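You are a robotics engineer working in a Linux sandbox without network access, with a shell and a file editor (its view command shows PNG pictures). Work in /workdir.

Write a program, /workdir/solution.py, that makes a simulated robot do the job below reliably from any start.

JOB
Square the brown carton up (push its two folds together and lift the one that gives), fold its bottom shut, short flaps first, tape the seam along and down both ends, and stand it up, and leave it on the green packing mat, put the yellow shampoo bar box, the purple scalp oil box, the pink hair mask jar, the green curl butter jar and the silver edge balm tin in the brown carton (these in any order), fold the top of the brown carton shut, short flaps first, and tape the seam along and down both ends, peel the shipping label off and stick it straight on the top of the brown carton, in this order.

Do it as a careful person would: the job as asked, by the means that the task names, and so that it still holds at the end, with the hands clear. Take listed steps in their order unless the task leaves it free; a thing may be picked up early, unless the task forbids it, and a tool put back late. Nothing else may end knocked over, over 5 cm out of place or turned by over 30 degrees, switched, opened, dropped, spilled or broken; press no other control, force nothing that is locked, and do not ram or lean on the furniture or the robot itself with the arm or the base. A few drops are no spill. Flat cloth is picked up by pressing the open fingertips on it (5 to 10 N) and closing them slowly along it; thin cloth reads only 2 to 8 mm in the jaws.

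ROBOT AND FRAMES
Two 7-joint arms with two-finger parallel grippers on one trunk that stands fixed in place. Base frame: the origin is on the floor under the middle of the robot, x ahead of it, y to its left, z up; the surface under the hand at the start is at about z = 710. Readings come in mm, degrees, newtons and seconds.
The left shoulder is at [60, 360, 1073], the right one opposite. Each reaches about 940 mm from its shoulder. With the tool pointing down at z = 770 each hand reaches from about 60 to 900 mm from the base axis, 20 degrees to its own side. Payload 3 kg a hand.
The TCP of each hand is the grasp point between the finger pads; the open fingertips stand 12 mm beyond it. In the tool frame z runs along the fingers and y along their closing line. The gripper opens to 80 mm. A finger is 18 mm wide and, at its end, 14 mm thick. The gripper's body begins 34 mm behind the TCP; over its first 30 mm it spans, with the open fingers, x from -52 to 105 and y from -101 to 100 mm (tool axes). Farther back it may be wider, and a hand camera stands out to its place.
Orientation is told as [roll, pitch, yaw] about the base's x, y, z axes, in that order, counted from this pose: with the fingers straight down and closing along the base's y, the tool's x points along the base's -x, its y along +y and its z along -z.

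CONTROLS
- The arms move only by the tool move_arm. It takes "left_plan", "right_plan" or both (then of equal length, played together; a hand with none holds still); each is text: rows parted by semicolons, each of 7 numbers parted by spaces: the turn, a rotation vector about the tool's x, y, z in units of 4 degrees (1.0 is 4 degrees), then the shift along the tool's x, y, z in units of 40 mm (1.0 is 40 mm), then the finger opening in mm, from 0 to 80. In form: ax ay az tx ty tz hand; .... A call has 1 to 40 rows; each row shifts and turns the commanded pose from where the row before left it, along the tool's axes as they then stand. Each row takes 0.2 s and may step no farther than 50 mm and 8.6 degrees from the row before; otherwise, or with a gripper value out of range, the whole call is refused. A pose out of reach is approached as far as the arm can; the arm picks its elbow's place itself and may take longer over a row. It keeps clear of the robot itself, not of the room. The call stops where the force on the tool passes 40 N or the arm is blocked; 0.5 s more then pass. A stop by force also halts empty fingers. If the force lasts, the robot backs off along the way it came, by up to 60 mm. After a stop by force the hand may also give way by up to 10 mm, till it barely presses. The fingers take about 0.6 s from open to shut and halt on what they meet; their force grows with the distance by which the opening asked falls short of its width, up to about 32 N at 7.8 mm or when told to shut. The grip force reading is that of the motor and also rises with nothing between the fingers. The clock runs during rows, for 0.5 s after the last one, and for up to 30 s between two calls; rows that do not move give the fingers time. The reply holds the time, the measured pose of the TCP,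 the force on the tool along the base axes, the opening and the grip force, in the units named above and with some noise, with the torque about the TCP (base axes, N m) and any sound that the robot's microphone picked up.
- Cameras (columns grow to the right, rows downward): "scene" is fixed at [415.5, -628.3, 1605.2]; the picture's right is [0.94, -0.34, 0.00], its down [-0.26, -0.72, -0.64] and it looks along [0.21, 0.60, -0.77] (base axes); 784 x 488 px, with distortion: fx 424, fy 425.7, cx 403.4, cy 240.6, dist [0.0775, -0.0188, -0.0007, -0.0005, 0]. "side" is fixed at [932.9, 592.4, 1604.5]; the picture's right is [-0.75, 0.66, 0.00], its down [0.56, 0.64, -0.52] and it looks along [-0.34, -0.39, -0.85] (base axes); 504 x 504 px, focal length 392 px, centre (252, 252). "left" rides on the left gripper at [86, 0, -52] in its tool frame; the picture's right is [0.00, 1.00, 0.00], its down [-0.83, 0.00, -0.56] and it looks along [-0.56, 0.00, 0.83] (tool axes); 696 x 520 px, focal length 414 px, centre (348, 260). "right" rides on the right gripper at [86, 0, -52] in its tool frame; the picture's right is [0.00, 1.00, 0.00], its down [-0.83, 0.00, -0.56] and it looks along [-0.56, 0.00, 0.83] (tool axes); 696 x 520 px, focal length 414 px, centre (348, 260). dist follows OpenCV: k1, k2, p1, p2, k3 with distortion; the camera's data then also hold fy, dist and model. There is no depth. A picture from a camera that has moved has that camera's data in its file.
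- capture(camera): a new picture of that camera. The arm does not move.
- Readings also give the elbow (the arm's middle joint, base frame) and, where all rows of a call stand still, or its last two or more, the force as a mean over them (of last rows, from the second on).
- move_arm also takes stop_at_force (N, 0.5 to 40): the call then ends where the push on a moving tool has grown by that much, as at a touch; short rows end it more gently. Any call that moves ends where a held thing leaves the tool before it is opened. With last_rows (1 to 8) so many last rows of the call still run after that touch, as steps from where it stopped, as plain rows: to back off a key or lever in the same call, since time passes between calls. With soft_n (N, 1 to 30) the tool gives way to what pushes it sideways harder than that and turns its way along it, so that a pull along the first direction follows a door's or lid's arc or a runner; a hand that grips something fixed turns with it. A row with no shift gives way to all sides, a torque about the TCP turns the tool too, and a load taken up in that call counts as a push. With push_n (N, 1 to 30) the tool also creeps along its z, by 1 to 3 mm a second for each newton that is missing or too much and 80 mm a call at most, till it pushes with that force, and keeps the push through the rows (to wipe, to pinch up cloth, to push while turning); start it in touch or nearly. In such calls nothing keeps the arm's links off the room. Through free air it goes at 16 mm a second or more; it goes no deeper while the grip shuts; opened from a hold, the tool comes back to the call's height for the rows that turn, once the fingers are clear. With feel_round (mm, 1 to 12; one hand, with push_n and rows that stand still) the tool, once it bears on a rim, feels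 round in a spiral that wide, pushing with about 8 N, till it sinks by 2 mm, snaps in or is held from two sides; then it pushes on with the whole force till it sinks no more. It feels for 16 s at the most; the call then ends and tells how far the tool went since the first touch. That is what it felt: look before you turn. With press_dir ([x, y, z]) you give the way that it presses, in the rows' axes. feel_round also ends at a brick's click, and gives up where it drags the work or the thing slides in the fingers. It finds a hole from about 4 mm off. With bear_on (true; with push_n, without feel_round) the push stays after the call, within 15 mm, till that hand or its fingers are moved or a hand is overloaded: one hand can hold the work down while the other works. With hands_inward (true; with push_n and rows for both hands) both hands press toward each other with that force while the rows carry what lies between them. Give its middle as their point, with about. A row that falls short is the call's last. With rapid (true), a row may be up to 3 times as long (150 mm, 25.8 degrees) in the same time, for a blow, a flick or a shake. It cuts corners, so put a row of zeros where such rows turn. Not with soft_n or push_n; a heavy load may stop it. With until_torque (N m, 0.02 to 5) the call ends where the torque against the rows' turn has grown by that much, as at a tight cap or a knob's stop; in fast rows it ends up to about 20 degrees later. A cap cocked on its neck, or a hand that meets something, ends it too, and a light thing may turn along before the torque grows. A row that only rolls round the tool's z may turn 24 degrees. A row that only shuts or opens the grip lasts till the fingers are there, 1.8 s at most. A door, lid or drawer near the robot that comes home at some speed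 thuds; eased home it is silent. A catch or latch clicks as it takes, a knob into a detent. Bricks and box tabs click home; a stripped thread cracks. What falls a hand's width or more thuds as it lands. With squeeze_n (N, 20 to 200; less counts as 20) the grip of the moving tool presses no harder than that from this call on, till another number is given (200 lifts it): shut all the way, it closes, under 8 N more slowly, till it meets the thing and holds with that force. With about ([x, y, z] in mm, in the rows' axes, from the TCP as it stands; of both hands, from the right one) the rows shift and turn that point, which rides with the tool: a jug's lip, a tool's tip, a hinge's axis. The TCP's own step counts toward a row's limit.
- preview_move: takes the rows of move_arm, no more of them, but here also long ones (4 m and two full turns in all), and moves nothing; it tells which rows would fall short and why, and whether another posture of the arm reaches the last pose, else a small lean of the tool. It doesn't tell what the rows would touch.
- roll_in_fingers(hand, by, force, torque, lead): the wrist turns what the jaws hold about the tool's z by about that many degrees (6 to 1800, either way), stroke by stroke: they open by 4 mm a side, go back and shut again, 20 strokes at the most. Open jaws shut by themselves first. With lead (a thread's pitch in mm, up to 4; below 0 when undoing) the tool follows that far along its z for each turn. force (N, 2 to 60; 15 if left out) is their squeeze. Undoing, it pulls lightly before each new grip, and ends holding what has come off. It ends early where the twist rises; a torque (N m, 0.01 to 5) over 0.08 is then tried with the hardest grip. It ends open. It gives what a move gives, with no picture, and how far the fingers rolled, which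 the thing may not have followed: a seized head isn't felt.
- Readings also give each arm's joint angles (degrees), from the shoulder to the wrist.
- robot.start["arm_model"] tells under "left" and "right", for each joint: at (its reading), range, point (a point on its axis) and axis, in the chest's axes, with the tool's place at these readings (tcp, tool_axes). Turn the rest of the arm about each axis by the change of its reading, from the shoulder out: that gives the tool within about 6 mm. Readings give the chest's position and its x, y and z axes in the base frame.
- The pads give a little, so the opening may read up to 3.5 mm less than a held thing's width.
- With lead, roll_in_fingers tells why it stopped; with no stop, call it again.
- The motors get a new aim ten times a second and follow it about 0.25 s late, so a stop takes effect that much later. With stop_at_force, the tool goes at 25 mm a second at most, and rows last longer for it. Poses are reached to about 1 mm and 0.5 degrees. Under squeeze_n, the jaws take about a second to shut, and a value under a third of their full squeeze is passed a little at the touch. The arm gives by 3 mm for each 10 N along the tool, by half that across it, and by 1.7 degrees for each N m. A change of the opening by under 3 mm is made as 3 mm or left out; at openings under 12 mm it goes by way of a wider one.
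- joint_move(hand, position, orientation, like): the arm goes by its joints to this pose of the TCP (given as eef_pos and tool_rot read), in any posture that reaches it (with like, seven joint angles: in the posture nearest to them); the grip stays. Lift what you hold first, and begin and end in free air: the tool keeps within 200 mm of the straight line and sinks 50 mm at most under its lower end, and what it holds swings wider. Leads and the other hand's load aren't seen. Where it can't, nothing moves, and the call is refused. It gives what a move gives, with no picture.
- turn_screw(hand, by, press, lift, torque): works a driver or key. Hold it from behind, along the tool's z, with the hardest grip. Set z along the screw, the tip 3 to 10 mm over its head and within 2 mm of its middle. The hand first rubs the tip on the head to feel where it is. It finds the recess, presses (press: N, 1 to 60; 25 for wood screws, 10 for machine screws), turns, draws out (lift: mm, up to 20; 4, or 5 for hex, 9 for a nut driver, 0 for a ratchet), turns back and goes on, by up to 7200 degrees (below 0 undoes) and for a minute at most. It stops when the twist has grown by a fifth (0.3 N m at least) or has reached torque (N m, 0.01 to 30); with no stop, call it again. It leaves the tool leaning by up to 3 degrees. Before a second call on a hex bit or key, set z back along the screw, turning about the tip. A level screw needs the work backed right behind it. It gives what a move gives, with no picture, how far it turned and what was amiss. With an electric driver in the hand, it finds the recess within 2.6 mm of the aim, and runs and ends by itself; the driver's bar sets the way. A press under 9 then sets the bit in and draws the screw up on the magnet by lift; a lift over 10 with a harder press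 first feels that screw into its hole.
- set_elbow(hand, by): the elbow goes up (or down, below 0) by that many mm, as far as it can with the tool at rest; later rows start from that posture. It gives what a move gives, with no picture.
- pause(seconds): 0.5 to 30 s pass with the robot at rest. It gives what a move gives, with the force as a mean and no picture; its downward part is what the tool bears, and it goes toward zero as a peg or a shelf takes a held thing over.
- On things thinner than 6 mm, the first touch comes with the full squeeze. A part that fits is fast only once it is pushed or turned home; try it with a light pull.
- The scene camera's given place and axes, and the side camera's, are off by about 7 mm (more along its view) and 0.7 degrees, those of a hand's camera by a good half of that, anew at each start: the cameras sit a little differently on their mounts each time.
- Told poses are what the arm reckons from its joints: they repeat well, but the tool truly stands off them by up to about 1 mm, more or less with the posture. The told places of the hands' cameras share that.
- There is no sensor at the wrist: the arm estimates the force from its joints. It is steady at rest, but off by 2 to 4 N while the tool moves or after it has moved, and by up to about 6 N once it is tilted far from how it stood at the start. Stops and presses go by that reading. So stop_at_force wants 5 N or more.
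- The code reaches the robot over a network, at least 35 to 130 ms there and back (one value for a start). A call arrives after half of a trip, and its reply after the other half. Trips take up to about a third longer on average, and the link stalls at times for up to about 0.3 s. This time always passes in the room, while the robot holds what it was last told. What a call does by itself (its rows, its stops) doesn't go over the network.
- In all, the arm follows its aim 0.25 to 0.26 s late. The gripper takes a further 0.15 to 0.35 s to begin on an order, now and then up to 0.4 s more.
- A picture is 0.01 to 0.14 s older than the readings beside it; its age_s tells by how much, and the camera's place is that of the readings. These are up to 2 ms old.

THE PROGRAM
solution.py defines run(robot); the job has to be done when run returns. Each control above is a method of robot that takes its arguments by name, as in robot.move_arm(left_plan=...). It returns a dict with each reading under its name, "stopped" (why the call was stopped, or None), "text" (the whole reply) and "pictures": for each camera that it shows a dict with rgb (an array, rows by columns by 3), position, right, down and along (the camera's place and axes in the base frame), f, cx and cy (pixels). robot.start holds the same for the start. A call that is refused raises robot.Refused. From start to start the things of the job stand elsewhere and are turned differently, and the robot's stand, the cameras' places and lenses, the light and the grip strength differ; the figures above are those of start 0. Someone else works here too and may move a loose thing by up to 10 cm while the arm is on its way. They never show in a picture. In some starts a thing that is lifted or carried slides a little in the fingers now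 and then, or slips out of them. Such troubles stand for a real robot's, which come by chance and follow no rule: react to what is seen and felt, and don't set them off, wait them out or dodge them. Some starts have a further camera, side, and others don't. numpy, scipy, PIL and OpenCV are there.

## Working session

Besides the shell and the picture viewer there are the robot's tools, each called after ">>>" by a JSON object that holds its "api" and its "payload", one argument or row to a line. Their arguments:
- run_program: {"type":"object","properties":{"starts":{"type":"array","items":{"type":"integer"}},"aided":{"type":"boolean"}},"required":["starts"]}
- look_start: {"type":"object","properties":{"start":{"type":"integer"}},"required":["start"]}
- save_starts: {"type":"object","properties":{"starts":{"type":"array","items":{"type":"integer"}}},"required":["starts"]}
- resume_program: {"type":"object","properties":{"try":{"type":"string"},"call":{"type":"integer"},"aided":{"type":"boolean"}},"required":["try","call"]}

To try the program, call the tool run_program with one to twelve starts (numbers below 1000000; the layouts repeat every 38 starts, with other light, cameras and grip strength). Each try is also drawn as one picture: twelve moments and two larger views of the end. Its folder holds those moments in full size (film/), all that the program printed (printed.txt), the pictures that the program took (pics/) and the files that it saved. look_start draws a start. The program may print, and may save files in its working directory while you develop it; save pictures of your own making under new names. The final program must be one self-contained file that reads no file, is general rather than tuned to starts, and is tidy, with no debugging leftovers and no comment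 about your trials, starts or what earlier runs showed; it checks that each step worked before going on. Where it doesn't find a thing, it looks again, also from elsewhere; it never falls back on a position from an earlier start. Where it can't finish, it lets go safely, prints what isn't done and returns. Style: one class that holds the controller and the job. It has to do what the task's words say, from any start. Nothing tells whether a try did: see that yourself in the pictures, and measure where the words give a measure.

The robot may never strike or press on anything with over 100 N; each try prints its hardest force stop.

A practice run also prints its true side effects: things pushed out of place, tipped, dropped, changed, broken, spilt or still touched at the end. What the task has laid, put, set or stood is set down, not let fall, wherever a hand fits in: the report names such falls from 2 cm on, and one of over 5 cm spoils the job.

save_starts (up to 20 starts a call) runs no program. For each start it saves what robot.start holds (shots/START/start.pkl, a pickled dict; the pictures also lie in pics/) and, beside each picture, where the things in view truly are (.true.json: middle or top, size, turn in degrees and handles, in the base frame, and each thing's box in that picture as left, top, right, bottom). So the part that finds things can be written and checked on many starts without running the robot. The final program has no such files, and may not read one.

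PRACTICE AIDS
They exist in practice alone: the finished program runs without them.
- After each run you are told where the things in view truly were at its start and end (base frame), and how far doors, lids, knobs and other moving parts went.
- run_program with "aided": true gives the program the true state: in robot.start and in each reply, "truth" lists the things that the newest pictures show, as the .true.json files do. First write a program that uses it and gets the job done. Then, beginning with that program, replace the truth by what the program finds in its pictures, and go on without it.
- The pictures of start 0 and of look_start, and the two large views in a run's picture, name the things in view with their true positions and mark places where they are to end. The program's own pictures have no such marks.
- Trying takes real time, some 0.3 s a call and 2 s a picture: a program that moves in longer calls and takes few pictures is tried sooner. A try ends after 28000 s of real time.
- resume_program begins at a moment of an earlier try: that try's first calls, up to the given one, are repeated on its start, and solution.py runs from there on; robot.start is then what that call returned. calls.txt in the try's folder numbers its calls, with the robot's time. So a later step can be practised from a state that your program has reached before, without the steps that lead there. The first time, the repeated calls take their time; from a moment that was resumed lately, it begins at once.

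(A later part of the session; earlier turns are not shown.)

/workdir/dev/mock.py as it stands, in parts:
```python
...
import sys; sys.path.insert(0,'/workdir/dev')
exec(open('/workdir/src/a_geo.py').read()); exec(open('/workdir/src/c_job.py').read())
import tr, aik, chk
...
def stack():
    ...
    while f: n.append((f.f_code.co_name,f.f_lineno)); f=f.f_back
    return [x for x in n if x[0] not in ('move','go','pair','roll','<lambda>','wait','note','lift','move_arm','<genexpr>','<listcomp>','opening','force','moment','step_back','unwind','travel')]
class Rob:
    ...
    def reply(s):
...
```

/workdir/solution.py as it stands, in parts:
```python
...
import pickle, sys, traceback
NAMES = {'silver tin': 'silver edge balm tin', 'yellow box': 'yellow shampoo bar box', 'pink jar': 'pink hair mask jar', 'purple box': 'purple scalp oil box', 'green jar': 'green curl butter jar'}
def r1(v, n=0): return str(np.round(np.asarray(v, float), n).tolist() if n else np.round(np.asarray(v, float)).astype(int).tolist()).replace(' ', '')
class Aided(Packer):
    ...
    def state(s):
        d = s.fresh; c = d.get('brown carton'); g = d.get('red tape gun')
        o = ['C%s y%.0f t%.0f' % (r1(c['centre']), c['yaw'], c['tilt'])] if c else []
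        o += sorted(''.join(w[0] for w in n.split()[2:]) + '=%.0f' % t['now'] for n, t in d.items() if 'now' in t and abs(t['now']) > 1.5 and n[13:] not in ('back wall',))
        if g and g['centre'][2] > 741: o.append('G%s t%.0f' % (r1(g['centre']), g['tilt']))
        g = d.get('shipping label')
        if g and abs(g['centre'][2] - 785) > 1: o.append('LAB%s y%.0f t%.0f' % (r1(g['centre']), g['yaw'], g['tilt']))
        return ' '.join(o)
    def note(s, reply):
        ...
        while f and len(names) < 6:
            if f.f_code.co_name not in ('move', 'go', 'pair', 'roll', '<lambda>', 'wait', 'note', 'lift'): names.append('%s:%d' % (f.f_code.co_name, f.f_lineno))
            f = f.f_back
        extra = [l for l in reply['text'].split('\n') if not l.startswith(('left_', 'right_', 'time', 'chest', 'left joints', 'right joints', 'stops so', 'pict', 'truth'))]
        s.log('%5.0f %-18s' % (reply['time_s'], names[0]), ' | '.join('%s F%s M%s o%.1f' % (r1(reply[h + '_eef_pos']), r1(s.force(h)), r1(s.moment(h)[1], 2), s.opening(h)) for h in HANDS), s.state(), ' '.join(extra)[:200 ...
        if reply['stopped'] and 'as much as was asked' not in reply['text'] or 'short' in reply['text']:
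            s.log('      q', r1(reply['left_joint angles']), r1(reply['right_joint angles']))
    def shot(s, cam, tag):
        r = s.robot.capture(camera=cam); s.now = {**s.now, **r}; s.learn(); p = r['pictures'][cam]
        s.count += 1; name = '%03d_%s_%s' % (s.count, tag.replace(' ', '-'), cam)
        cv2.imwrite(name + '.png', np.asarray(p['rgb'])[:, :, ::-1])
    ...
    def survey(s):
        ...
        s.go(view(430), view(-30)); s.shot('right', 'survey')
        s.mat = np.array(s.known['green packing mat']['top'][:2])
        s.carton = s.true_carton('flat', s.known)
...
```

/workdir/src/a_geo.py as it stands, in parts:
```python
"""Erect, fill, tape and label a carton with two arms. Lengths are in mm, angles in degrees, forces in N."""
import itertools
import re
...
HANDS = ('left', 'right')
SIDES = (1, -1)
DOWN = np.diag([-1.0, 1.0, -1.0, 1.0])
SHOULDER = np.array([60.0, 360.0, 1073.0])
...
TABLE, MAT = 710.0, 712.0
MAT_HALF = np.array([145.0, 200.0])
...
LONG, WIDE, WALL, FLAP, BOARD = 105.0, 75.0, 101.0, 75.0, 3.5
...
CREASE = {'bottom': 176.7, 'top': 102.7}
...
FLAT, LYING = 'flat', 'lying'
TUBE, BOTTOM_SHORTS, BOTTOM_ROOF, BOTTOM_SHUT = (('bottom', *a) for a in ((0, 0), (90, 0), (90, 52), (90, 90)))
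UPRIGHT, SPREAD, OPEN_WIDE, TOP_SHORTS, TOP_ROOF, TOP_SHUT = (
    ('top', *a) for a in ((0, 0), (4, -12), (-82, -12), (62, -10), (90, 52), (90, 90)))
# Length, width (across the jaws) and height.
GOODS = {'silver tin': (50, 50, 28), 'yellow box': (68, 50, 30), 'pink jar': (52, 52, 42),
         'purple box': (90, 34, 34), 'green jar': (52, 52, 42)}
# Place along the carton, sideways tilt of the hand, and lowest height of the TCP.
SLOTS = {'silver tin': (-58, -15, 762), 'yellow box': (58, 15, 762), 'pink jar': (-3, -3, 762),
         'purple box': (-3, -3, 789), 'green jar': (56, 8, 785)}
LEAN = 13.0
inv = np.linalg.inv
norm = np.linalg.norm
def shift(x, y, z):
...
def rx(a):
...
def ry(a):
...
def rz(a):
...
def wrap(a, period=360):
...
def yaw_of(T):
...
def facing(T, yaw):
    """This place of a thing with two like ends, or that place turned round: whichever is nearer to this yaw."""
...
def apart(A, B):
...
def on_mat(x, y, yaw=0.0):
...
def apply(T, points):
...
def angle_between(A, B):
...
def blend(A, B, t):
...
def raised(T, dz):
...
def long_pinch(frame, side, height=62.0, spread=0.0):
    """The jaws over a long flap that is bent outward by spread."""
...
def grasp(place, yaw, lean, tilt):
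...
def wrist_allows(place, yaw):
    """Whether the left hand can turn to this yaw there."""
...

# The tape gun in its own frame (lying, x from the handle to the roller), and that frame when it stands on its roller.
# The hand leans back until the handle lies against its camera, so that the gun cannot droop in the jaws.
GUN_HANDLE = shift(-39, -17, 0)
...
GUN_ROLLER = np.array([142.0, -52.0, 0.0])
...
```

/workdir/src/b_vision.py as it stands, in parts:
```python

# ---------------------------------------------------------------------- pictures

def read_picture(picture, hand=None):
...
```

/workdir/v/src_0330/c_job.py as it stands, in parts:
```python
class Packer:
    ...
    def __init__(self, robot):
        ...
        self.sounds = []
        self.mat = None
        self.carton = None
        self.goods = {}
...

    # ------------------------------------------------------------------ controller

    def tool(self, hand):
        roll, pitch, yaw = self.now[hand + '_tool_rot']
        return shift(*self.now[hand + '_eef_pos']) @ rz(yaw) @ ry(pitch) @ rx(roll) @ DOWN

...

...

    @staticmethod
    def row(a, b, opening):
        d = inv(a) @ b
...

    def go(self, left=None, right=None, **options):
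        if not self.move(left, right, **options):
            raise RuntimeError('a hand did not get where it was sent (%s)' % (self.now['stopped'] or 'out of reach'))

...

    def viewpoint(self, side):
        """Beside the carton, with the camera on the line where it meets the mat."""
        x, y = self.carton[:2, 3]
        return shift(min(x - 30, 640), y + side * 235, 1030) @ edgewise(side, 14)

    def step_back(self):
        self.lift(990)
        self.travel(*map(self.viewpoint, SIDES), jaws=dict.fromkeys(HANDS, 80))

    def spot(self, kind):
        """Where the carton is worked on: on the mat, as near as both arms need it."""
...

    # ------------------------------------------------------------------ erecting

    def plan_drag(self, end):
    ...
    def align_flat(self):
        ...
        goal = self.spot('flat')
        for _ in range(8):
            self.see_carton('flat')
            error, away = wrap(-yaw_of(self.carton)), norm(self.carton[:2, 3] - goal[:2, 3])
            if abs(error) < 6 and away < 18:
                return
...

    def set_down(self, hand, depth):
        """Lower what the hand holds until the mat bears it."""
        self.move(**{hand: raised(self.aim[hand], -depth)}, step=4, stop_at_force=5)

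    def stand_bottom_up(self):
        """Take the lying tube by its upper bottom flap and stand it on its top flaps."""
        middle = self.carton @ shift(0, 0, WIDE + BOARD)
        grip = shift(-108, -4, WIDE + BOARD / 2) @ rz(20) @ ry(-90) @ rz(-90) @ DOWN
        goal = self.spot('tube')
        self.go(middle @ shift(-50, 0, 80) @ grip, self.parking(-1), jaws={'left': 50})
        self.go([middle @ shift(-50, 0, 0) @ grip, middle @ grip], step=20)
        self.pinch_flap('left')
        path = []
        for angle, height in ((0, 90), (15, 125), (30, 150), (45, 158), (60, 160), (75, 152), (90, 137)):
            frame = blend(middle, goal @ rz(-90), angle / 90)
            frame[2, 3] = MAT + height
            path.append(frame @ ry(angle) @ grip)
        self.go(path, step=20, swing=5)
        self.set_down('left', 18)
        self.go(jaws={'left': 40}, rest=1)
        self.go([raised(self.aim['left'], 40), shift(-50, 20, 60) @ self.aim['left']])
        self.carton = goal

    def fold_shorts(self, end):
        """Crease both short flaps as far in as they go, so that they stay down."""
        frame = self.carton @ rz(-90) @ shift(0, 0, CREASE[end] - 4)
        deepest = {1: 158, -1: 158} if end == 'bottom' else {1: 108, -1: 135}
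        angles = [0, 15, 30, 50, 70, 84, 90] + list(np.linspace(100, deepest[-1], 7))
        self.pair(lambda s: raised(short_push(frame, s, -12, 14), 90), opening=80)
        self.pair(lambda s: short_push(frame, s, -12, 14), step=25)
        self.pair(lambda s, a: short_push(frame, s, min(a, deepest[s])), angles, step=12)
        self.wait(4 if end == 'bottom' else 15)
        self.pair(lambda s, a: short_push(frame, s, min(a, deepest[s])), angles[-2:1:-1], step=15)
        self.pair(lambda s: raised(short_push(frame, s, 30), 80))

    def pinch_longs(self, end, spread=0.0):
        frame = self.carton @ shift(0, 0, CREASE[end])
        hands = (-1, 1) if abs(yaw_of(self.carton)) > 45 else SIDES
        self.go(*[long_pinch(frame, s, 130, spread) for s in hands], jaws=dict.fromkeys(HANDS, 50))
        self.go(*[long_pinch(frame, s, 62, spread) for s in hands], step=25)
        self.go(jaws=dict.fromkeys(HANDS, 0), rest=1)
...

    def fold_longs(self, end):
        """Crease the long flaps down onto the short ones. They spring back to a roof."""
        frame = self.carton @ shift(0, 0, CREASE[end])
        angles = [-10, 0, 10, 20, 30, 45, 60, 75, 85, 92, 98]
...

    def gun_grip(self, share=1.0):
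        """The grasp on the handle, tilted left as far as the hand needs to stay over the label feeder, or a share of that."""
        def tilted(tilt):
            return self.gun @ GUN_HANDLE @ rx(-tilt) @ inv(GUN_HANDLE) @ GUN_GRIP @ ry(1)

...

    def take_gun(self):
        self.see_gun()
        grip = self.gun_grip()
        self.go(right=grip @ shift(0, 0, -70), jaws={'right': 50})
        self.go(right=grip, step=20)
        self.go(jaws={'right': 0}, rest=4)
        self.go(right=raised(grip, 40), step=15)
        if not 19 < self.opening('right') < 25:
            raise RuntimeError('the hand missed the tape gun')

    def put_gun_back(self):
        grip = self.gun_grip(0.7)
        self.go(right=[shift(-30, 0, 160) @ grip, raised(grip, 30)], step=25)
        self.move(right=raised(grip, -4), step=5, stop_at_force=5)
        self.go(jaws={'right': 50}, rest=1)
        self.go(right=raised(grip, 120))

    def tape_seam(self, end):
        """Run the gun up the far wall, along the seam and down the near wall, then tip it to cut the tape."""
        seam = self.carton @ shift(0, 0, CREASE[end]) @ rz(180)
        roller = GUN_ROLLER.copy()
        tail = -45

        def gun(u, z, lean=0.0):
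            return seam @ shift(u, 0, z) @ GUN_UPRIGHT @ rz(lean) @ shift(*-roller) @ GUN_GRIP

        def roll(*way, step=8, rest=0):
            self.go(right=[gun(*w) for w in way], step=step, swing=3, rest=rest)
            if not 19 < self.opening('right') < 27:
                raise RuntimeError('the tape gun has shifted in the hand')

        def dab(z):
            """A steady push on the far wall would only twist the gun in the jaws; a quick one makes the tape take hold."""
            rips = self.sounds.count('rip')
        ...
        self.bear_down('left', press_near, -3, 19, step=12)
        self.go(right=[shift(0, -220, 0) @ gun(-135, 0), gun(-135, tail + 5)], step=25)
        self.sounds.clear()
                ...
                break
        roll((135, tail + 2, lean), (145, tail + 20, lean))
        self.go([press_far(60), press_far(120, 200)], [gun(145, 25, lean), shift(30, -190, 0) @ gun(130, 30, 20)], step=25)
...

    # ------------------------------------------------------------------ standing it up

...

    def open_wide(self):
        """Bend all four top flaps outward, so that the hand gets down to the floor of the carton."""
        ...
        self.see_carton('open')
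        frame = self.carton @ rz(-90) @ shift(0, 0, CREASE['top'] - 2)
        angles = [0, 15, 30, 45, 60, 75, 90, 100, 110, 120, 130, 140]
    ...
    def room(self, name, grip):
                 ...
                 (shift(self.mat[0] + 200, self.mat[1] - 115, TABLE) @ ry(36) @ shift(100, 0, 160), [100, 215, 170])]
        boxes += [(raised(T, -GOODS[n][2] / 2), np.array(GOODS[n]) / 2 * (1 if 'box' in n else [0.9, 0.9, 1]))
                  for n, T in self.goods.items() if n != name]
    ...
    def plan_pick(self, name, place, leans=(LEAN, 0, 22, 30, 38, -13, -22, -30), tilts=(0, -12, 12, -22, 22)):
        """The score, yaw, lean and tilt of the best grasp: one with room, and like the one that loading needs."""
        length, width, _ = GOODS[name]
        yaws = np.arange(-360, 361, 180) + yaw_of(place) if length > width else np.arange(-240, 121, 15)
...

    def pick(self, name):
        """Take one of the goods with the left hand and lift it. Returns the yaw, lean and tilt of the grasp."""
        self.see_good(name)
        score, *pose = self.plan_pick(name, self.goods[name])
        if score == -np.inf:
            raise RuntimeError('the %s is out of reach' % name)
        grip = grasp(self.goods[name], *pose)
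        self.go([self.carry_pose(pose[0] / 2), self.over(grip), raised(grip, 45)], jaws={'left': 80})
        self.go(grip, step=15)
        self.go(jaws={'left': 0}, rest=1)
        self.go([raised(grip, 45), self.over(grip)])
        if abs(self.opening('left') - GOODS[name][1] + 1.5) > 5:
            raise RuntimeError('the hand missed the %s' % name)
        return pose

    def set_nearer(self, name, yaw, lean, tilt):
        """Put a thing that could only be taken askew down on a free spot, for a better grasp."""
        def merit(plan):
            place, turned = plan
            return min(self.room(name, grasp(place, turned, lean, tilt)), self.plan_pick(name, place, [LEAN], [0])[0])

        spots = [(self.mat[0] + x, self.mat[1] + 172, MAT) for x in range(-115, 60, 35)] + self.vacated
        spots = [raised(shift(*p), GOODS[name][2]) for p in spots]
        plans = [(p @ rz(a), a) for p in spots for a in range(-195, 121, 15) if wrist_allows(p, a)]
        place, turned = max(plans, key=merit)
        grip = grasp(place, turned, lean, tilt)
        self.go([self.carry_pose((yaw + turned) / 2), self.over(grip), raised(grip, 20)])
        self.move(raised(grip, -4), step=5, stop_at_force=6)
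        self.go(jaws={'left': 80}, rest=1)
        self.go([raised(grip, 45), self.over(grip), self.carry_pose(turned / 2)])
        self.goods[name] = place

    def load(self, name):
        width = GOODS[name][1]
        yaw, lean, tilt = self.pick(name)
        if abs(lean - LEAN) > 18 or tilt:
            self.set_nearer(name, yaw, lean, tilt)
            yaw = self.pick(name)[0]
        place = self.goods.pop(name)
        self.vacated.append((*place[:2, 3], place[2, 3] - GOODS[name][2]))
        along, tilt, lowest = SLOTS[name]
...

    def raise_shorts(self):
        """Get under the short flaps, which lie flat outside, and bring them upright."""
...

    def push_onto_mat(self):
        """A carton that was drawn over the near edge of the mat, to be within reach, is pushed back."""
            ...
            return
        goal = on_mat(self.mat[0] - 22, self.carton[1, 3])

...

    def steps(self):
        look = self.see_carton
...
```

View /workdir/v/m.png

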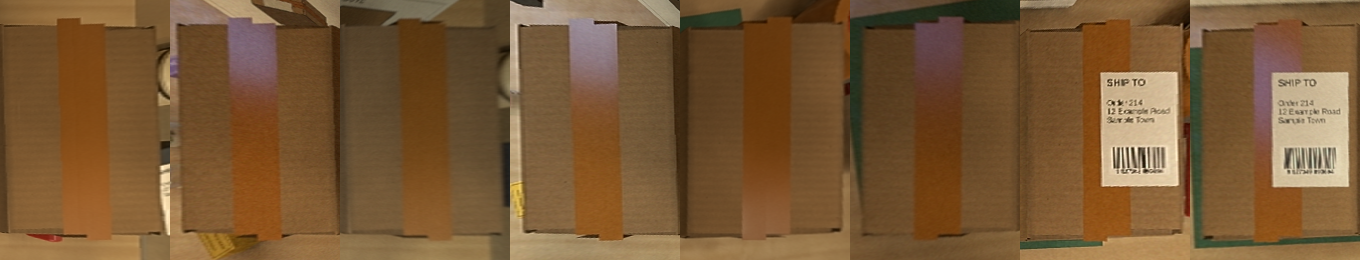

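```bash
cd /workdir && python - <<'E'
p='/workdir/src/c_job.py'; s=open(p).read()
def sub(a,b,n=1):
    global s
    assert s.count(a)>=1,a
    s=s.replace(a,b) if n==0 else s.replace(a,b,n)
def between(a,b,new):
    global s
    i=s.index(a); j=s.index(b,i) if b else len(s); s=s[:i]+new+s[j:]
between("        self.mat = None\n","    # ------------------------------------------------------------------ controller",'''        self.way_back = {}
        self.mounts = {h: np.eye(4) for h in HANDS}
        self.mat_views, self.views = [], []
        self.mat = self.carton = self.shape = self.gun = self.gun_home = self.label = None
        self.skew = 0.0
        self.goods, self.sizes, self.packed, self.vacated = {}, dict(GOODS), [], []

''')
sub('''    @staticmethod
    def parking(side):''','''    def set_down(self, hand, depth):
        """Lower what the hand holds until something bears it."""
        self.move(**{hand: raised(self.aim[hand], -depth)}, step=4, stop_at_force=5)

    def holds(self, hand):
        return self.jaws[hand] == 0 and self.opening(hand) > 1.5

    def put_down(self, hand, above, grip):
        """By way of the poses above, set what the hand holds down in this grasp and let go of it."""
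        self.way_back.pop(hand, None)
        self.go(**{hand: [*above, raised(grip, 22)]}, step=25)
        self.move(**{hand: raised(grip, -4)}, step=5, stop_at_force=5)
        self.go(jaws={hand: min(self.opening(hand) + 30, 80)}, rest=1)
        self.go(**{hand: [raised(grip, 45), above[-1]]})

    def draw_clear(self):
        """After trouble: put back or set down what the hands hold, open them and take them up."""
        for hand in filter(self.holds, HANDS):
            if hand in self.way_back:
                self.lift(960, [hand])
                with contextlib.suppress(RuntimeError):
                    self.put_down(hand, *self.way_back[hand])
            if self.holds(hand):
                self.set_down(hand, self.aim[hand][2, 3] - TABLE)
        self.way_back.clear()
        self.move(jaws={h: max(self.jaws[h], min(self.opening(h) + 30, 80)) for h in HANDS}, rest=1)
        self.move(*[self.aim[h] @ shift(0, 0, -30) for h in HANDS], step=15)
        self.lift(990)

    def until(self, done, action, tries=3):
        """Do a step and check it. While it is not done, do it again."""
        trouble = 'it did not come out as it should'
        for _ in range(tries):
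            try:
                action()
            except RuntimeError as error:
                trouble = error
                self.draw_clear()
            if done():
                return
        raise RuntimeError(trouble)

    @staticmethod
    def parking(side):''')
between("    def set_down(self, hand, depth):\n        \"\"\"Lower what the hand holds until the mat","    def stand_bottom_up","")
sub("jaws=dict.fromkeys(HANDS, 80))\n\n    def spot","jaws=dict.fromkeys(HANDS, 80), rest=1)\n\n    def spot")
sub("    def viewpoint(self, side):","    def viewpoint(self, side, aside=0.0):")
sub("return shift(min(x - 30, 640), y + side * 235, 1030)","return shift(min(x - 30, 640) + aside, y + side * 235, 1030)")
sub("def step_back(self):","def step_back(self, aside=0.0):"); sub("self.travel(*map(self.viewpoint, SIDES),","self.travel(*[self.viewpoint(s, aside) for s in SIDES],")
sub('''    # ------------------------------------------------------------------ erecting
''','''    # ------------------------------------------------------------------ looking

    def picture(self, hand):
        view = read_picture(self.robot.capture(camera=hand)['pictures'][hand], hand)
        view.pose = view.told @ self.mounts[hand]
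        return view

    def look_from(self, hand, pose):
        self.lift(pose[2, 3] - 60, [hand])
        self.travel(**{hand: pose}, jaws={hand: 80}, rest=1)
        return self.picture(hand)

    def look_down(self, hand, spot):
        """A picture from over this spot, or from as near to that as the arm gets with ease."""
        shoulder = SHOULDER[:2] * [1, SIDES[HANDS.index(hand)]]
        out = np.asarray(spot) - [30, 0] - shoulder
        return self.look_from(hand, shift(*(shoulder + out * np.clip(norm(out), 330, 700) / norm(out)), 985) @ ry(16) @ DOWN)

    def tune_cameras(self, views):
        """Add these views to those in which the edges of the mat tell how the cameras sit on the hands."""
        self.mat_views += [(v, placed(self.carton, carton_parts(self.shape))) for v in views]
        for _ in range(2):
            sightings = [(v.hand, v.told, mat_edges(v, self.mat, parts)) for v, parts in self.mat_views]
            self.mat, self.mounts = calibrate(sightings, self.mat)
            for view, _ in self.mat_views:
                view.pose = view.told @ self.mounts[view.hand]

    def survey(self):
        """Find the mat, the flat carton, the label and the tape gun."""
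        views = []
        for x in (470, 600):
            outer = [shift(x, y, 1090) @ ry(14) @ DOWN for y in (430, -370)]
            for hand, y in zip(HANDS, (130, -30)):
                self.travel(*outer, rest=1)
                views += [self.picture(hand), self.look_from(hand, shift(x, y, 1090) @ ry(14) @ DOWN)]
            self.mat = find_mat(views)
            marks, self.carton = (0, None) if self.mat is None else find_flat(views, self.mat)
            if marks > 0.8:
                break
        if self.carton is None:
            raise RuntimeError('the mat is nowhere to be seen')
        self.shape = FLAT
        self.tune_cameras(views)
        self.carton = find_flat(views, self.mat)[1]
        self.travel(self.parking(1))
        self.see_gun()
        self.see_label()

    def see_carton(self, *shapes):
        """Find the carton from both sides, in the shape it had or in one of these. Returns the shape that fits best."""
        shapes = shapes or (self.shape,)
        for aside in (0, -70, 40):
            self.step_back(aside)
            self.views = [self.picture(h) for h in HANDS]
            near = [self.carton]
            far = [on_mat(*(self.mat + d), yaw_of(self.carton) + a) for d in ((0, 0), (-80, 90), (-80, -90)) for a in (0, 45, 90, -45)]
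            for starts in (near, near + far):
                fits = [(*fit_carton(self.views, self.mat, shape, starts), shape) for shape in shapes]
                misfit, place, skew, shape = min(fits, key=lambda fit: fit[0])
                if misfit < (0.045 if starts is near else 0.075):
                    self.carton, self.skew, self.shape = place, skew, shape
                    if len(self.mat_views) < 16:
                        self.tune_cameras(self.views)
                        _, self.carton, self.skew = fit_carton(self.views, self.mat, shape, [place])
                    if shape != FLAT:
                        self.carton = facing(self.carton, 45 if shape != LYING else 0)
                    return shape
        raise RuntimeError('the carton is not to be seen as it should be')

    def flaps_are(self, shape, before):
        """Whether both of the flaps in which these shapes differ, and which face the cameras, lie as in the first."""
        self.see_carton(shape, before)
        axis = int(abs(wrap(yaw_of(self.carton), 180)) < 45)
        marks = [[flutes(self.views, self.carton, self.skew, s[0], axis, side, s[1 + axis]) for s in (shape, before)] for side in SIDES]
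        self.shape = shape if all(1.2 * now > was for now, was in marks) else before
        return self.shape == shape

    def seek(self, hand, name, find, last, spots, least=1):
        """Look at a thing from above, and from other sides if that leaves doubt. If it is not where it was, try these spots."""
        for spot in ([] if last is None else [last[:2, 3]]) + spots:
            views = [self.look_down(hand, spot)]
            found = [find(views, spot)]
            if found[0][0] < 0.3:
                continue
            middle = found[0][1][:2, 3]
            for aside in ((0, 0), (-20, 70), (-60, -50)):
                if any(aside) or norm(middle - spot) > 60:
                    views = views[:bool(any(aside)) * 3] + [self.look_down(hand, middle + aside)]
                    found = found[:bool(any(aside)) * 3] + [find(views, middle)]
                if found[-1][0] > 0.78 and len(views) >= least:
                    return found[-1][1:]
            best = max(found, key=lambda f: f[0])
            if best[0] > 0.58:
                return best[1:]
        raise RuntimeError('the %s is nowhere to be seen' % name)

    def beside_mat(self, side, *distances):
        return [np.array([x, self.mat[1] + side * d]) for d in distances for x in (650, 480, 800)]

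    def see_gun(self):
        self.gun, = self.seek('right', 'tape gun', find_gun, self.gun, self.beside_mat(-1, 300, 480, 100), 1 + (self.gun is not None))

    def see_label(self):
        self.label, = self.seek('right', 'label', lambda views, spot: find_label(views[-1], spot), self.label, self.beside_mat(-1, 450, 300))

    def see_good(self, name):
        """Find this one of the goods, and note the others that show beside it."""
        def find(views, spot):
            found = {n: find_good(views[-1], n, spot) for n in GOODS if n not in self.packed}
            for n, (score, place, size) in found.items():
                if score > 0.7:
                    self.goods[n], self.sizes[n] = place, size
            return found[name]

        place, self.sizes[name] = self.seek('left', name, find, self.goods.get(name), self.beside_mat(1, 330, 150, 520))
        self.goods[name] = raised(place, (MAT - TABLE) * (np.abs(place[:2, 3] - self.mat) < MAT_HALF).all())

    # ------------------------------------------------------------------ erecting
''')
sub('''        for _ in range(8):
            self.see_carton('flat')
''','''        for _ in range(8):
            self.see_carton(FLAT)
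            self.carton = max((self.carton @ rz(a) for a in (0, 180)), key=lambda T: flat_marks(self.views, T))
''')
sub('''    def fold_shorts(self, end):
        """Crease both short flaps as far in as they go, so that they stay down."""
''','''    def erect(self):
        if self.shape == FLAT:
            self.align_flat()
            self.square_up()
        else:
            self.stand_bottom_up()

    def fold_shorts(self):
        """Crease both short flaps as far in as they go, so that they stay down."""
        end = self.shape[0]
''')
between("    def pinch_longs(","    def fold_longs",'''    def pinch_longs(self, spread):
        """Each hand takes one long flap. Returns the frame of the creases."""
        self.carton = facing(self.carton, 135)
        frame = self.carton @ shift(0, 0, CREASE[self.shape[0]])
        self.pair(lambda s: long_pinch(frame, -s, 130, spread), opening=50)
        self.pair(lambda s: long_pinch(frame, -s, 62, spread), step=25)
        self.go(jaws=dict.fromkeys(HANDS, 0), rest=1)
        if not all(1.5 < self.opening(h) < 8 for h in HANDS):
            raise RuntimeError('the hands missed the long flaps')

    def swivel(self, kind, spreads):
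        """Slide and turn the carton, held by both long flaps, to this spot on the mat."""
        goal, height = facing(self.spot(kind), 135), CREASE[self.shape[0]]
        self.pair(lambda s, t: long_pinch(raised(blend(self.carton, goal, t), height), -s, 62, np.interp(t, [0, 1], spreads)),
                  np.linspace(0, 1, 13)[1:])
        self.carton = goal

    def let_go_of_longs(self):
        self.go(jaws=dict.fromkeys(HANDS, 44))
        self.go(*[self.aim[h] @ shift(0, 0, -70) for h in HANDS])

    def stands(self, kind):
        goal = self.spot(kind)
        return apart(self.carton, goal) < 35 and abs(wrap(yaw_of(self.carton) - yaw_of(goal), 180)) < 14

    def bring_to(self, kind):
        """Turn the open carton to this spot, unless it stands there."""
        def carry():
            self.pinch_longs(spread)
            self.swivel(kind, (spread, 0.0))
            self.let_go_of_longs()

        spread = 8.0 * (self.shape[2] < 0)
        if not self.stands(kind):
            self.until(lambda: self.see_carton() and self.stands(kind), carry)

''')
sub('''    def fold_longs(self, end):
        """Crease the long flaps down onto the short ones. They spring back to a roof."""
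''','''    def fold_longs(self):
        """Crease the long flaps down onto the short ones. They spring back to a roof."""
        end = self.shape[0]
''')
sub("def gun_grip(self, share=1.0):","def gun_grip(self, place, share=1.0):"); sub("return self.gun @ GUN_HANDLE @ rx(-tilt)","return place @ GUN_HANDLE @ rx(-tilt)")
between("    def take_gun","    def tape_seam",'''    def take_gun(self):
        """Where the gun was not the one to slip from the hand, the place it is taken from is where it goes back."""
        def grab():
            self.see_gun()
            if self.gun_home is None:
                self.gun_home = self.gun
            grip, home = self.gun_grip(self.gun), self.gun_grip(self.gun_home, 0.7)
            self.go(right=grip @ shift(0, 0, -70), jaws={'right': 50})
            self.go(right=grip, step=20)
            self.go(jaws={'right': 0}, rest=4)
            if not self.holds('right'):
                self.gun_home = None
                raise RuntimeError('the hand missed the tape gun')
            self.way_back['right'] = [shift(-30, 0, 160) @ home], home
            self.go(right=raised(grip, 40), step=15)
            if not 19 < self.opening('right') < 25:
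                raise RuntimeError('the tape gun lies askew in the hand')

        self.until(lambda: self.holds('right'), grab)

    def put_gun_back(self):
        self.put_down('right', *self.way_back['right'])

    def gun_is_home(self):
        self.see_gun()
        return apart(self.gun, self.gun_home) < 30 and angle_between(self.gun, self.gun_home) < 15

    def tidy_gun(self):
        if not self.gun_is_home():
            self.until(self.gun_is_home, lambda: (self.take_gun(), self.put_gun_back()))
        self.gun_home = None

''')
sub('''    def tape_seam(self, end):
        """Run the gun up the far wall, along the seam and down the near wall, then tip it to cut the tape."""
        seam = self.carton @ shift(0, 0, CREASE[end]) @ rz(180)
        roller = GUN_ROLLER.copy()
        tail = -45
''','''    def tape_seam(self):
        """Run the gun up the far wall, along the seam and down the near wall, then tip it to cut the tape."""
        seam = self.carton @ shift(0, 0, CREASE[self.shape[0]]) @ rz(180)
        roller = GUN_ROLLER.copy()
        tail = -45
        last = [-135, tail, 0]
''')
sub('''            self.go(right=[gun(*w) for w in way], step=step, swing=3, rest=rest)
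''','''            last[:len(way[-1])] = way[-1]
            self.go(right=[gun(*w) for w in way], step=step, swing=3, rest=rest)
''')
i=s.index("        self.go(right=[shift(0, -220, 0) @ gun(-135, 0)"); j=s.index("        roll((135, tail + 2, lean)")
body=s[i:j]
between("        self.go(right=[shift(0, -220, 0) @ gun(-135, 0)","    # ------------------------------------------------------------------ standing it up",
"        try:\n"+''.join('    '+l+'\n' for l in body.splitlines())+'''        finally:
            u, z, lean = last
            if abs(u) > LONG and z < 9:
                self.move(right=[gun(np.sign(u) * 135, z + 2, min(lean, 48)), gun(np.sign(u) * 145, z + 20, min(lean, 48))], step=8, swing=3)
            up = [raised(self.aim['left'], 63), shift(0, 200, 123) @ self.aim['left']]
            self.move(up, [raised(self.aim['right'], 50), shift(30, -190, 0) @ gun(np.clip(u * 1.2, -130, 130), 30, min(lean, 20))], step=25)
        self.put_gun_back()

    def seam_is_taped(self):
        """Look at the seam from before and from behind the carton: the tape has to run along it and down both ends."""
        end = self.shape[0]
        roof, shut = (end, 90, 52), (end, 90, 90)
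        self.see_carton(shut, roof)
        top = self.carton @ shift(0, 0, CREASE[end])
        hand = HANDS[int(top[1, 3] < 0)]
        views, tails = list(self.views), []
        for frame, pose in ((top @ rz(180 if hand == 'left' else -180), shift(-100, 0, 100) @ ry(8)), (top, shift(-144, 0, 135) @ ry(-11))):
            views.append(self.look_from(hand, frame @ pose @ DOWN))
            tails += list(tape_shows(views[-1], frame @ shift(-LONG - BOARD, 0, 0) @ ry(90), (10, 30)))
            self.step_back()
        seam = np.any([tape_shows(v, raised(top, BOARD), range(-95, 96, 19)) for v in views], 0)
        self.shape = shut if seam.mean() > 0.5 else roof
        return seam.all() and all(tails)

    def tape(self):
        self.until(self.seam_is_taped, self.tape_seam)
        self.tidy_gun()

''')
between("    def open_wide","        frame = self.carton @ rz(-90) @ shift(0, 0, CREASE['top'] - 2)",'''    def spread_longs(self):
        """Bend the long top flaps a little outward. The carton is turned for that, and back."""
        self.pinch_longs(0.0)
        self.swivel('along', (0.0, 0.0))
        frame = self.carton @ shift(0, 0, CREASE['top'])
        self.pair(lambda s, a: long_pinch(frame, -s, 62, a), (12, 24, 35), step=10, swing=4)
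        self.wait(3)
        self.pair(lambda s, a: long_pinch(frame, -s, 62, a), (24, 12), step=10, swing=4)
        self.shape = SPREAD
        self.swivel('across', (12.0, 3.0))
        self.let_go_of_longs()

    def bend_shorts_out(self):
        """Lay the short top flaps flat outside, so that the hand gets down to the floor of the carton."""
''')
sub("raised(T, -GOODS[n][2] / 2), np.array(GOODS[n]) / 2","raised(T, -self.sizes[n][2] / 2), np.array(self.sizes[n]) / 2")
sub("length, width, _ = GOODS[name]","length, width, _ = self.sizes[name]")
between("    def pick(self","    def raise_shorts",'''    def pick(self, name):
        """Take one of the goods with the left hand and lift it. Returns the yaw, lean and tilt of the grasp."""
        self.see_good(name)
        score, *pose = self.plan_pick(name, self.goods[name])
        if score == -np.inf:
            raise RuntimeError('the %s is out of reach' % name)
        grip = grasp(self.goods[name], *pose)
        self.go([self.carry_pose(pose[0] / 2), self.over(grip), raised(grip, 45)], jaws={'left': 80})
        self.go(grip, step=15)
        self.go(jaws={'left': 0}, rest=1)
        if abs(self.opening('left') - self.sizes[name][1] + 1.5) > 5:
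            raise RuntimeError('the hand missed the %s' % name)
        self.way_back['left'] = [self.carry_pose(pose[0] / 2), self.over(grip)], grip
        self.go([raised(grip, 45), self.over(grip)])
        return pose

    def set_nearer(self, name, yaw, lean, tilt):
        """Put a thing that could only be taken askew down on a free spot, for a better grasp."""
        def merit(plan):
            place, turned = plan
            return min(self.room(name, grasp(place, turned, lean, tilt)), self.plan_pick(name, place, [LEAN], [0])[0])

        spots = [(self.mat[0] + x, self.mat[1] + 172, MAT) for x in range(-115, 60, 35)] + self.vacated
        spots = [raised(shift(*p), self.sizes[name][2]) for p in spots]
        plans = [(p @ rz(a), a) for p in spots for a in range(-195, 121, 15) if wrist_allows(p, a)]
        place, turned = max(plans, key=merit)
        grip = grasp(place, turned, lean, tilt)
        self.put_down('left', [self.carry_pose((yaw + turned) / 2), self.over(grip)], grip)
        self.go(self.carry_pose(turned / 2))
        self.goods[name] = place

    def load(self, name):
        """Take one of the goods and set it down in its place in the carton."""
        yaw, lean, tilt = self.pick(name)
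        if abs(lean - LEAN) > 18 or tilt:
            self.set_nearer(name, yaw, lean, tilt)
            yaw = self.pick(name)[0]
        along, tilt, lowest = SLOTS[name]
        _, width, height = self.sizes[name]

        def slot(z):
            return self.carton @ rz(-90) @ shift(7, along, z - MAT) @ rx(tilt) @ ry(LEAN) @ DOWN

        self.go([self.carry_pose(yaw / 2), slot(970), slot(860)])
        self.go(slot(lowest + 35 + height - GOODS[name][2]), step=15)
        self.move(slot(lowest), step=5, stop_at_force=6)
        if not self.holds('left') or self.aim['left'][2, 3] > MAT + CREASE['top']:
            raise RuntimeError('the %s did not go into the carton' % name)
        self.go(jaws={'left': width + 8}, rest=1)
        self.note_packed(name)
        self.go([slot(830), slot(970)], step=25)

    def note_packed(self, name):
        place = self.goods.pop(name)
        self.vacated.append((*place[:2, 3], place[2, 3] - self.sizes[name][2]))
        self.packed.append(name)

    def is_packed(self, name):
        """Whether this thing was let go in the carton, or else has slipped from the hand and shows in it."""
        self.see_carton()
        if name in self.goods:
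            view = self.look_from('left', self.carton @ rz(-90) @ shift(20, 0, 270) @ ry(22) @ DOWN)
            score, place, _ = max((find_good(view, name, self.carton[:2, 3], 130, MAT + z) for z in (6, 40)), key=lambda f: f[0])
            if score > 0.55 and (np.abs(apply(inv(self.carton), place[:3, 3])[:2]) < [LONG, WIDE]).all():
                self.note_packed(name)
            self.step_back()
        return name in self.packed

    def fill(self):
        self.until(lambda: self.see_carton() == SPREAD, self.spread_longs)
        self.bring_to('across')
        self.until(lambda: self.flaps_are(OPEN_WIDE, SPREAD), self.bend_shorts_out)
        for name in GOODS:
            if name not in self.goods:
                self.see_good(name)
        for name in SLOTS:
            self.until(lambda: self.is_packed(name), lambda: self.load(name), 4)

''')
between("    def push_onto_mat","        goal = on_mat(self.mat[0] - 22",'''    def label_is_on(self):
        """Whether the label lies on the top, along the seam."""
        self.see_carton()
        top = self.carton @ shift(0, 0, CREASE['top'] + BOARD)
        view = self.look_down('right', top[:2, 3])
        fits = [fit_label(view, top @ shift(x, y, 0)) for x in (-15, 0, 15) for y in (-40, -25)]
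        steps, place = max(fits, key=lambda fit: fit[0].sum())
        self.step_back()
        return np.sort(steps)[1] > 0.15 and abs(wrap(yaw_of(place) - yaw_of(top), 90)) < 10

    def is_on_mat(self):
        corners = apply(self.carton, rectangle((-LONG - BOARD, LONG + BOARD), (-WIDE - BOARD, WIDE + BOARD)))
        return (np.abs(corners[:, :2] - self.mat) < MAT_HALF).all()

    def push_onto_mat(self):
        """A carton that was drawn over the near edge of the mat, to be within reach, is pushed back."""
''')
between("    def steps(self)",None,'''    def stand_up(self):
        self.until(lambda: self.see_carton(FLAT, LYING, TUBE) == TUBE, self.erect, 6)

    def fold_bottom(self):
        self.bring_to('tube')
        self.until(lambda: self.flaps_are(BOTTOM_SHORTS, TUBE), self.fold_shorts)
        self.bring_to('along')
        self.until(lambda: self.flaps_are(BOTTOM_ROOF, BOTTOM_SHORTS), self.fold_longs)

    def turn_upright(self):
        def is_upright():
            self.see_carton(UPRIGHT, BOTTOM_SHUT)
            self.shape = UPRIGHT if abs(yaw_of(self.carton)) > 45 else BOTTOM_SHUT
            return self.shape == UPRIGHT

        self.until(is_upright, self.stand_upright)

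    def fold_top(self):
        self.until(lambda: self.flaps_are(SPREAD, OPEN_WIDE), self.raise_shorts)
        self.until(lambda: self.flaps_are(TOP_SHORTS, SPREAD), self.fold_shorts)
        self.bring_to('along')
        self.until(lambda: self.flaps_are(TOP_ROOF, TOP_SHORTS), self.fold_longs)

    def put_label_on(self):
        self.until(self.label_is_on, self.stick_label)

    def leave_on_mat(self):
        if not self.is_on_mat():
            self.until(lambda: self.see_carton() and self.is_on_mat(), self.push_onto_mat)

    def run(self):
        steps = [('find the things', self.survey), ('square the carton up', self.stand_up), ('fold the bottom', self.fold_bottom),
                 ('tape the bottom', self.tape), ('stand the carton up', self.turn_upright), ('put the goods in', self.fill),
                 ('fold the top', self.fold_top), ('tape the top', self.tape), ('stick the label on', self.put_label_on),
                 ('leave the carton on the mat', self.leave_on_mat)]
        while steps:
            try:
                steps[0][1]()
            except (RuntimeError, self.robot.Refused) as trouble:
                self.draw_clear()
                print('Stopped, as %s. Not done: %s.' % (trouble, ', '.join(name for name, _ in steps)))
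                return
            steps.pop(0)
        print('The carton is packed, taped and labelled.')
''')
open(p,'w').write(s)
E
sed -i 's/^import itertools/import contextlib\nimport itertools/' src/a_geo.py
cat > src/y_run.py <<'E'


def run(robot):
    Packer(robot).run()
E
cat > src/z_dev.py <<'E'

import pickle, sys, traceback
NAMES = {'silver tin': 'silver edge balm tin', 'yellow box': 'yellow shampoo bar box', 'pink jar': 'pink hair mask jar', 'purple box': 'purple scalp oil box', 'green jar': 'green curl butter jar'}
def r1(v, n=0): return str(np.round(np.asarray(v, float), n).tolist() if n else np.round(np.asarray(v, float)).astype(int).tolist()).replace(' ', '')
class Aided(Packer):
    """logs only; truth (if any) is never used for control"""
    count = 0
    def __init__(s, robot):
        super().__init__(robot); s.logf = open('log.txt', 'w'); s.known = {}; s.fresh = {}; s.calls = 0; s.learn()
    def log(s, *a): print(*a, file=s.logf, flush=True)
    def learn(s, reply=None):
        s.fresh = {t['name']: t for t in (reply or s.now).get('truth') or []}
        for n, t in s.fresh.items():
            if n in s.known and 'carton' not in n and 'gun' not in n and 'centre' in t and t['centre'][2] < 750 and s.known[n]['centre'][2] < 750 and norm(np.subtract(t['centre'], s.known[n]['centre'])) > 5:
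                s.log('MOVED', n, r1(s.known[n]['centre']), r1(t['centre']), t.get('tilt'))
        s.known.update(s.fresh)
    def state(s):
        d = s.fresh; c = d.get('brown carton'); g = d.get('red tape gun')
        o = ['C%s y%.0f t%.0f' % (r1(c['centre']), c['yaw'], c['tilt'])] if c else []
        o += sorted(''.join(w[0] for w in n.split()[2:]) + '=%.0f' % t['now'] for n, t in d.items() if 'now' in t and abs(t['now']) > 1.5 and n[13:] not in ('back wall',))
        if g and g['centre'][2] > 741: o.append('G%s t%.0f' % (r1(g['centre']), g['tilt']))
        g = d.get('shipping label')
        if g and abs(g['centre'][2] - 785) > 1: o.append('LAB%s y%.0f t%.0f' % (r1(g['centre']), g['yaw'], g['tilt']))
        return ' '.join(o)
    def where(s):
        f = sys._getframe(2)
        while f.f_code.co_name in ('move', 'go', 'pair', 'roll', '<lambda>', 'wait', 'note', 'lift', 'travel', '<listcomp>', 'look_from', 'look_down', 'picture'): f = f.f_back
        return '%s:%d' % (f.f_code.co_name, f.f_lineno)
    def note(s, reply):
        super().note(reply); s.learn(); s.calls += 1
        extra = [l for l in reply['text'].split('\n') if not l.startswith(('left_', 'right_', 'time', 'chest', 'left joints', 'right joints', 'stops so', 'pict', 'truth'))]
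        s.log('%4.0f #%d %-18s' % (reply['time_s'], s.calls, s.where()), ' | '.join('%s F%s M%s o%.1f' % (r1(reply[h + '_eef_pos']), r1(s.force(h)), r1(s.moment(h)[1], 2), s.opening(h)) for h in HANDS), s.state(), ' '.join(extra)[:200])
        if reply['stopped'] and 'as much as was asked' not in reply['text'] or 'short' in reply['text']:
            s.log('      q', r1(reply['left_joint angles']), r1(reply['right_joint angles']))
    def shot(s, cam, tag):
        r = s.robot.capture(camera=cam); s.learn(r); p = r['pictures'][cam]; s.calls += 1
        s.count += 1; name = '%03d_%s_%s' % (s.count, tag.replace('_', '-').replace(' ', '-'), cam)
        cv2.imwrite(name + '.png', np.asarray(p['rgb'])[:, :, ::-1])
        pickle.dump({'pic': {k: p[k] for k in p if k != 'rgb'}, 'truth': r.get('truth'), 'tool': {h: s.tool(h) for h in HANDS}, 'guess': s.carton, 'shape': s.shape, 'mat': s.mat, 'mounts': s.mounts,
                     'state': {k: v for k, v in vars(s).items() if k in ('mat', 'mounts', 'carton', 'shape', 'skew', 'gun', 'gun_home', 'label', 'goods', 'sizes', 'packed', 'vacated')}, 'call': s.calls}, open(name + '.pkl', 'wb'))
        return p
    def picture(s, hand):
        view = read_picture(s.shot(hand, s.where().split(':')[0]), hand); view.pose = view.told @ s.mounts[hand]
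        return view
    def see_carton(s, *shapes):
        old = s.carton; r = super().see_carton(*shapes)
        s.log('LOOK %d' % s.count, s.shape, r1(s.carton[:2, 3]), '%.1f' % yaw_of(s.carton), 'skew %.0f' % s.skew, 'off', r1((s.carton - old)[:2, 3]), '%.0f' % wrap(yaw_of(s.carton) - yaw_of(old), 180), s.state())
        return r
    def seek(s, hand, name, *a):
        n0 = s.count; r = super().seek(hand, name, *a); t = s.known.get({'tape gun': 'red tape gun', 'label': 'shipping label'}.get(name) or NAMES[name])
        s.log('SEEK %d' % s.count, name, s.count - n0, r1(r[0][:3, 3]), '%.0f' % yaw_of(r[0]), 'tilt %.0f' % np.degrees(np.arccos(min(r[0][2, 2], 1))), r[1:], 'err %s' % r1(r[0][:2, 3] - t['centre'][:2], 1) if t else '')
        return r
    def until(s, done, action, tries=3):
        def act():
            try: action()
            except RuntimeError as e:
                at = [(f.name, f.lineno) for f in traceback.extract_tb(e.__traceback__)[1:] if f.name not in ('<lambda>', 'go', 'pair', 'until', 'act')][:3]
                s.log('TROUBLE', e, at); print('%.0f' % s.now['time_s'], str(e)[:110].replace('a hand did not get where it was sent', ''), at[-1]); raise
        def check():
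            ok = done()
            if not ok and done.__name__ not in ('<lambda>',) or not ok and action.__name__ not in ('erect', '<lambda>', 'grab'): s.log('UNDONE', action.__name__); print('%.0f' % s.now['time_s'], 'undone', action.__name__)
            return ok
        super().until(check, act, tries)
    def survey(s):
        super().survey(); t = s.known.get('green packing mat')
        s.log('MAT', r1(s.mat, 1), t and t['top'])
def run(robot):
    b = Aided(robot); b.run()
    b.log('END', r1(b.mat, 1), [r1(M[:3, 3], 1) for M in b.mounts.values()])
    b.shot('scene', 'end')
E
cat > dev/mk.sh <<'E'
#!/bin/bash
# dev/mk.sh [experiment.py] : solution.py = program + dev logging + experiment;  dev/mk.sh final : program only
cd /workdir
if [ "$1" = final ]; then cat src/a_geo.py src/b_vision.py src/c_job.py src/y_run.py > solution.py
else cat src/a_geo.py src/b_vision.py src/c_job.py src/z_dev.py $1 > solution.py; fi
python -c "import solution"
E
dev/mk.sh; python -m pyflakes solution.py 2>&1 | head; grep -n "def tape_seam" -A85 src/c_job.py | sed -n 36,86p
```

```text
python3.13: No module named pyflakes
584-        try:
585-            self.go(right=[shift(0, -220, 0) @ gun(-135, 0), gun(-135, tail + 5)], step=25)
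586-            self.sounds.clear()
587-            for z in (tail, -30, -12):
588-                dab(z)
589-            roll((-122, 18), (-96, 18), step=15, rest=2)
590-            free = self.force('right')[2]
591-            for _ in range(3):
592-                roll((-94, 10), step=4, rest=2)
593-                missing = 9 - (self.force('right')[2] - free)
594-                roller[0] -= np.clip(missing / 2.2, -5, 5)
595-                if abs(missing) < 3:
596-                    break
597-            roll((-60, 9.5), (0, 9.5))
598-            self.go([press_near(40), shift(0, 200, 60) @ press_near(40), press_far(70, 170)], step=25, jaws={'left': 36})
599-            roll((30, 9.5, 10), (60, 9.5, 22), (90, 9.5, 35))
600-            self.go(press_far(40), jaws={'left': 80}, step=30)
601-            self.bear_down('left', press_far, -3, 17)
602-            roll((104, 9.5, 44), (115, 8, 50), (124, 2, 62), (126, -6, 78))
603-            roll((114, -6, 78), (109, -38, 78), step=4)
604-            self.sounds.clear()
605-            for lean in (48, 44, 40, 36):
606-                roll((113, -40, lean))
607-                if 'snap' in self.sounds:
608-                    break
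609-        finally:
610-            u, z, lean = last
611-            if abs(u) > LONG and z < 9:
612-                self.move(right=[gun(np.sign(u) * 135, z + 2, min(lean, 48)), gun(np.sign(u) * 145, z + 20, min(lean, 48))], step=8, swing=3)
613-            up = [raised(self.aim['left'], 63), shift(0, 200, 123) @ self.aim['left']]
614-            self.move(up, [raised(self.aim['right'], 50), shift(30, -190, 0) @ gun(np.clip(u * 1.2, -130, 130), 30, min(lean, 20))], step=25)
615-        self.put_gun_back()
616-
617-    def seam_is_taped(self):
618-        """Look at the seam from before and from behind the carton: the tape has to run along it and down both ends."""
619-        end = self.shape[0]
620-        roof, shut = (end, 90, 52), (end, 90, 90)
621-        self.see_carton(shut, roof)
622-        top = self.carton @ shift(0, 0, CREASE[end])
623-        hand = HANDS[int(top[1, 3] < 0)]
624-        views, tails = list(self.views), []
625-        for frame, pose in ((top @ rz(180 if hand == 'left' else -180), shift(-100, 0, 100) @ ry(8)), (top, shift(-144, 0, 135) @ ry(-11))):
626-            views.append(self.look_from(hand, frame @ pose @ DOWN))
627-            tails += list(tape_shows(views[-1], frame @ shift(-LONG - BOARD, 0, 0) @ ry(90), (10, 30)))
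628-            self.step_back()
629-        seam = np.any([tape_shows(v, raised(top, BOARD), range(-95, 96, 19)) for v in views], 0)
630-        self.shape = shut if seam.mean() > 0.5 else roof
631-        return seam.all() and all(tails)
632-
633-    def tape(self):
634-        self.until(self.seam_is_taped, self.tape_seam)
```

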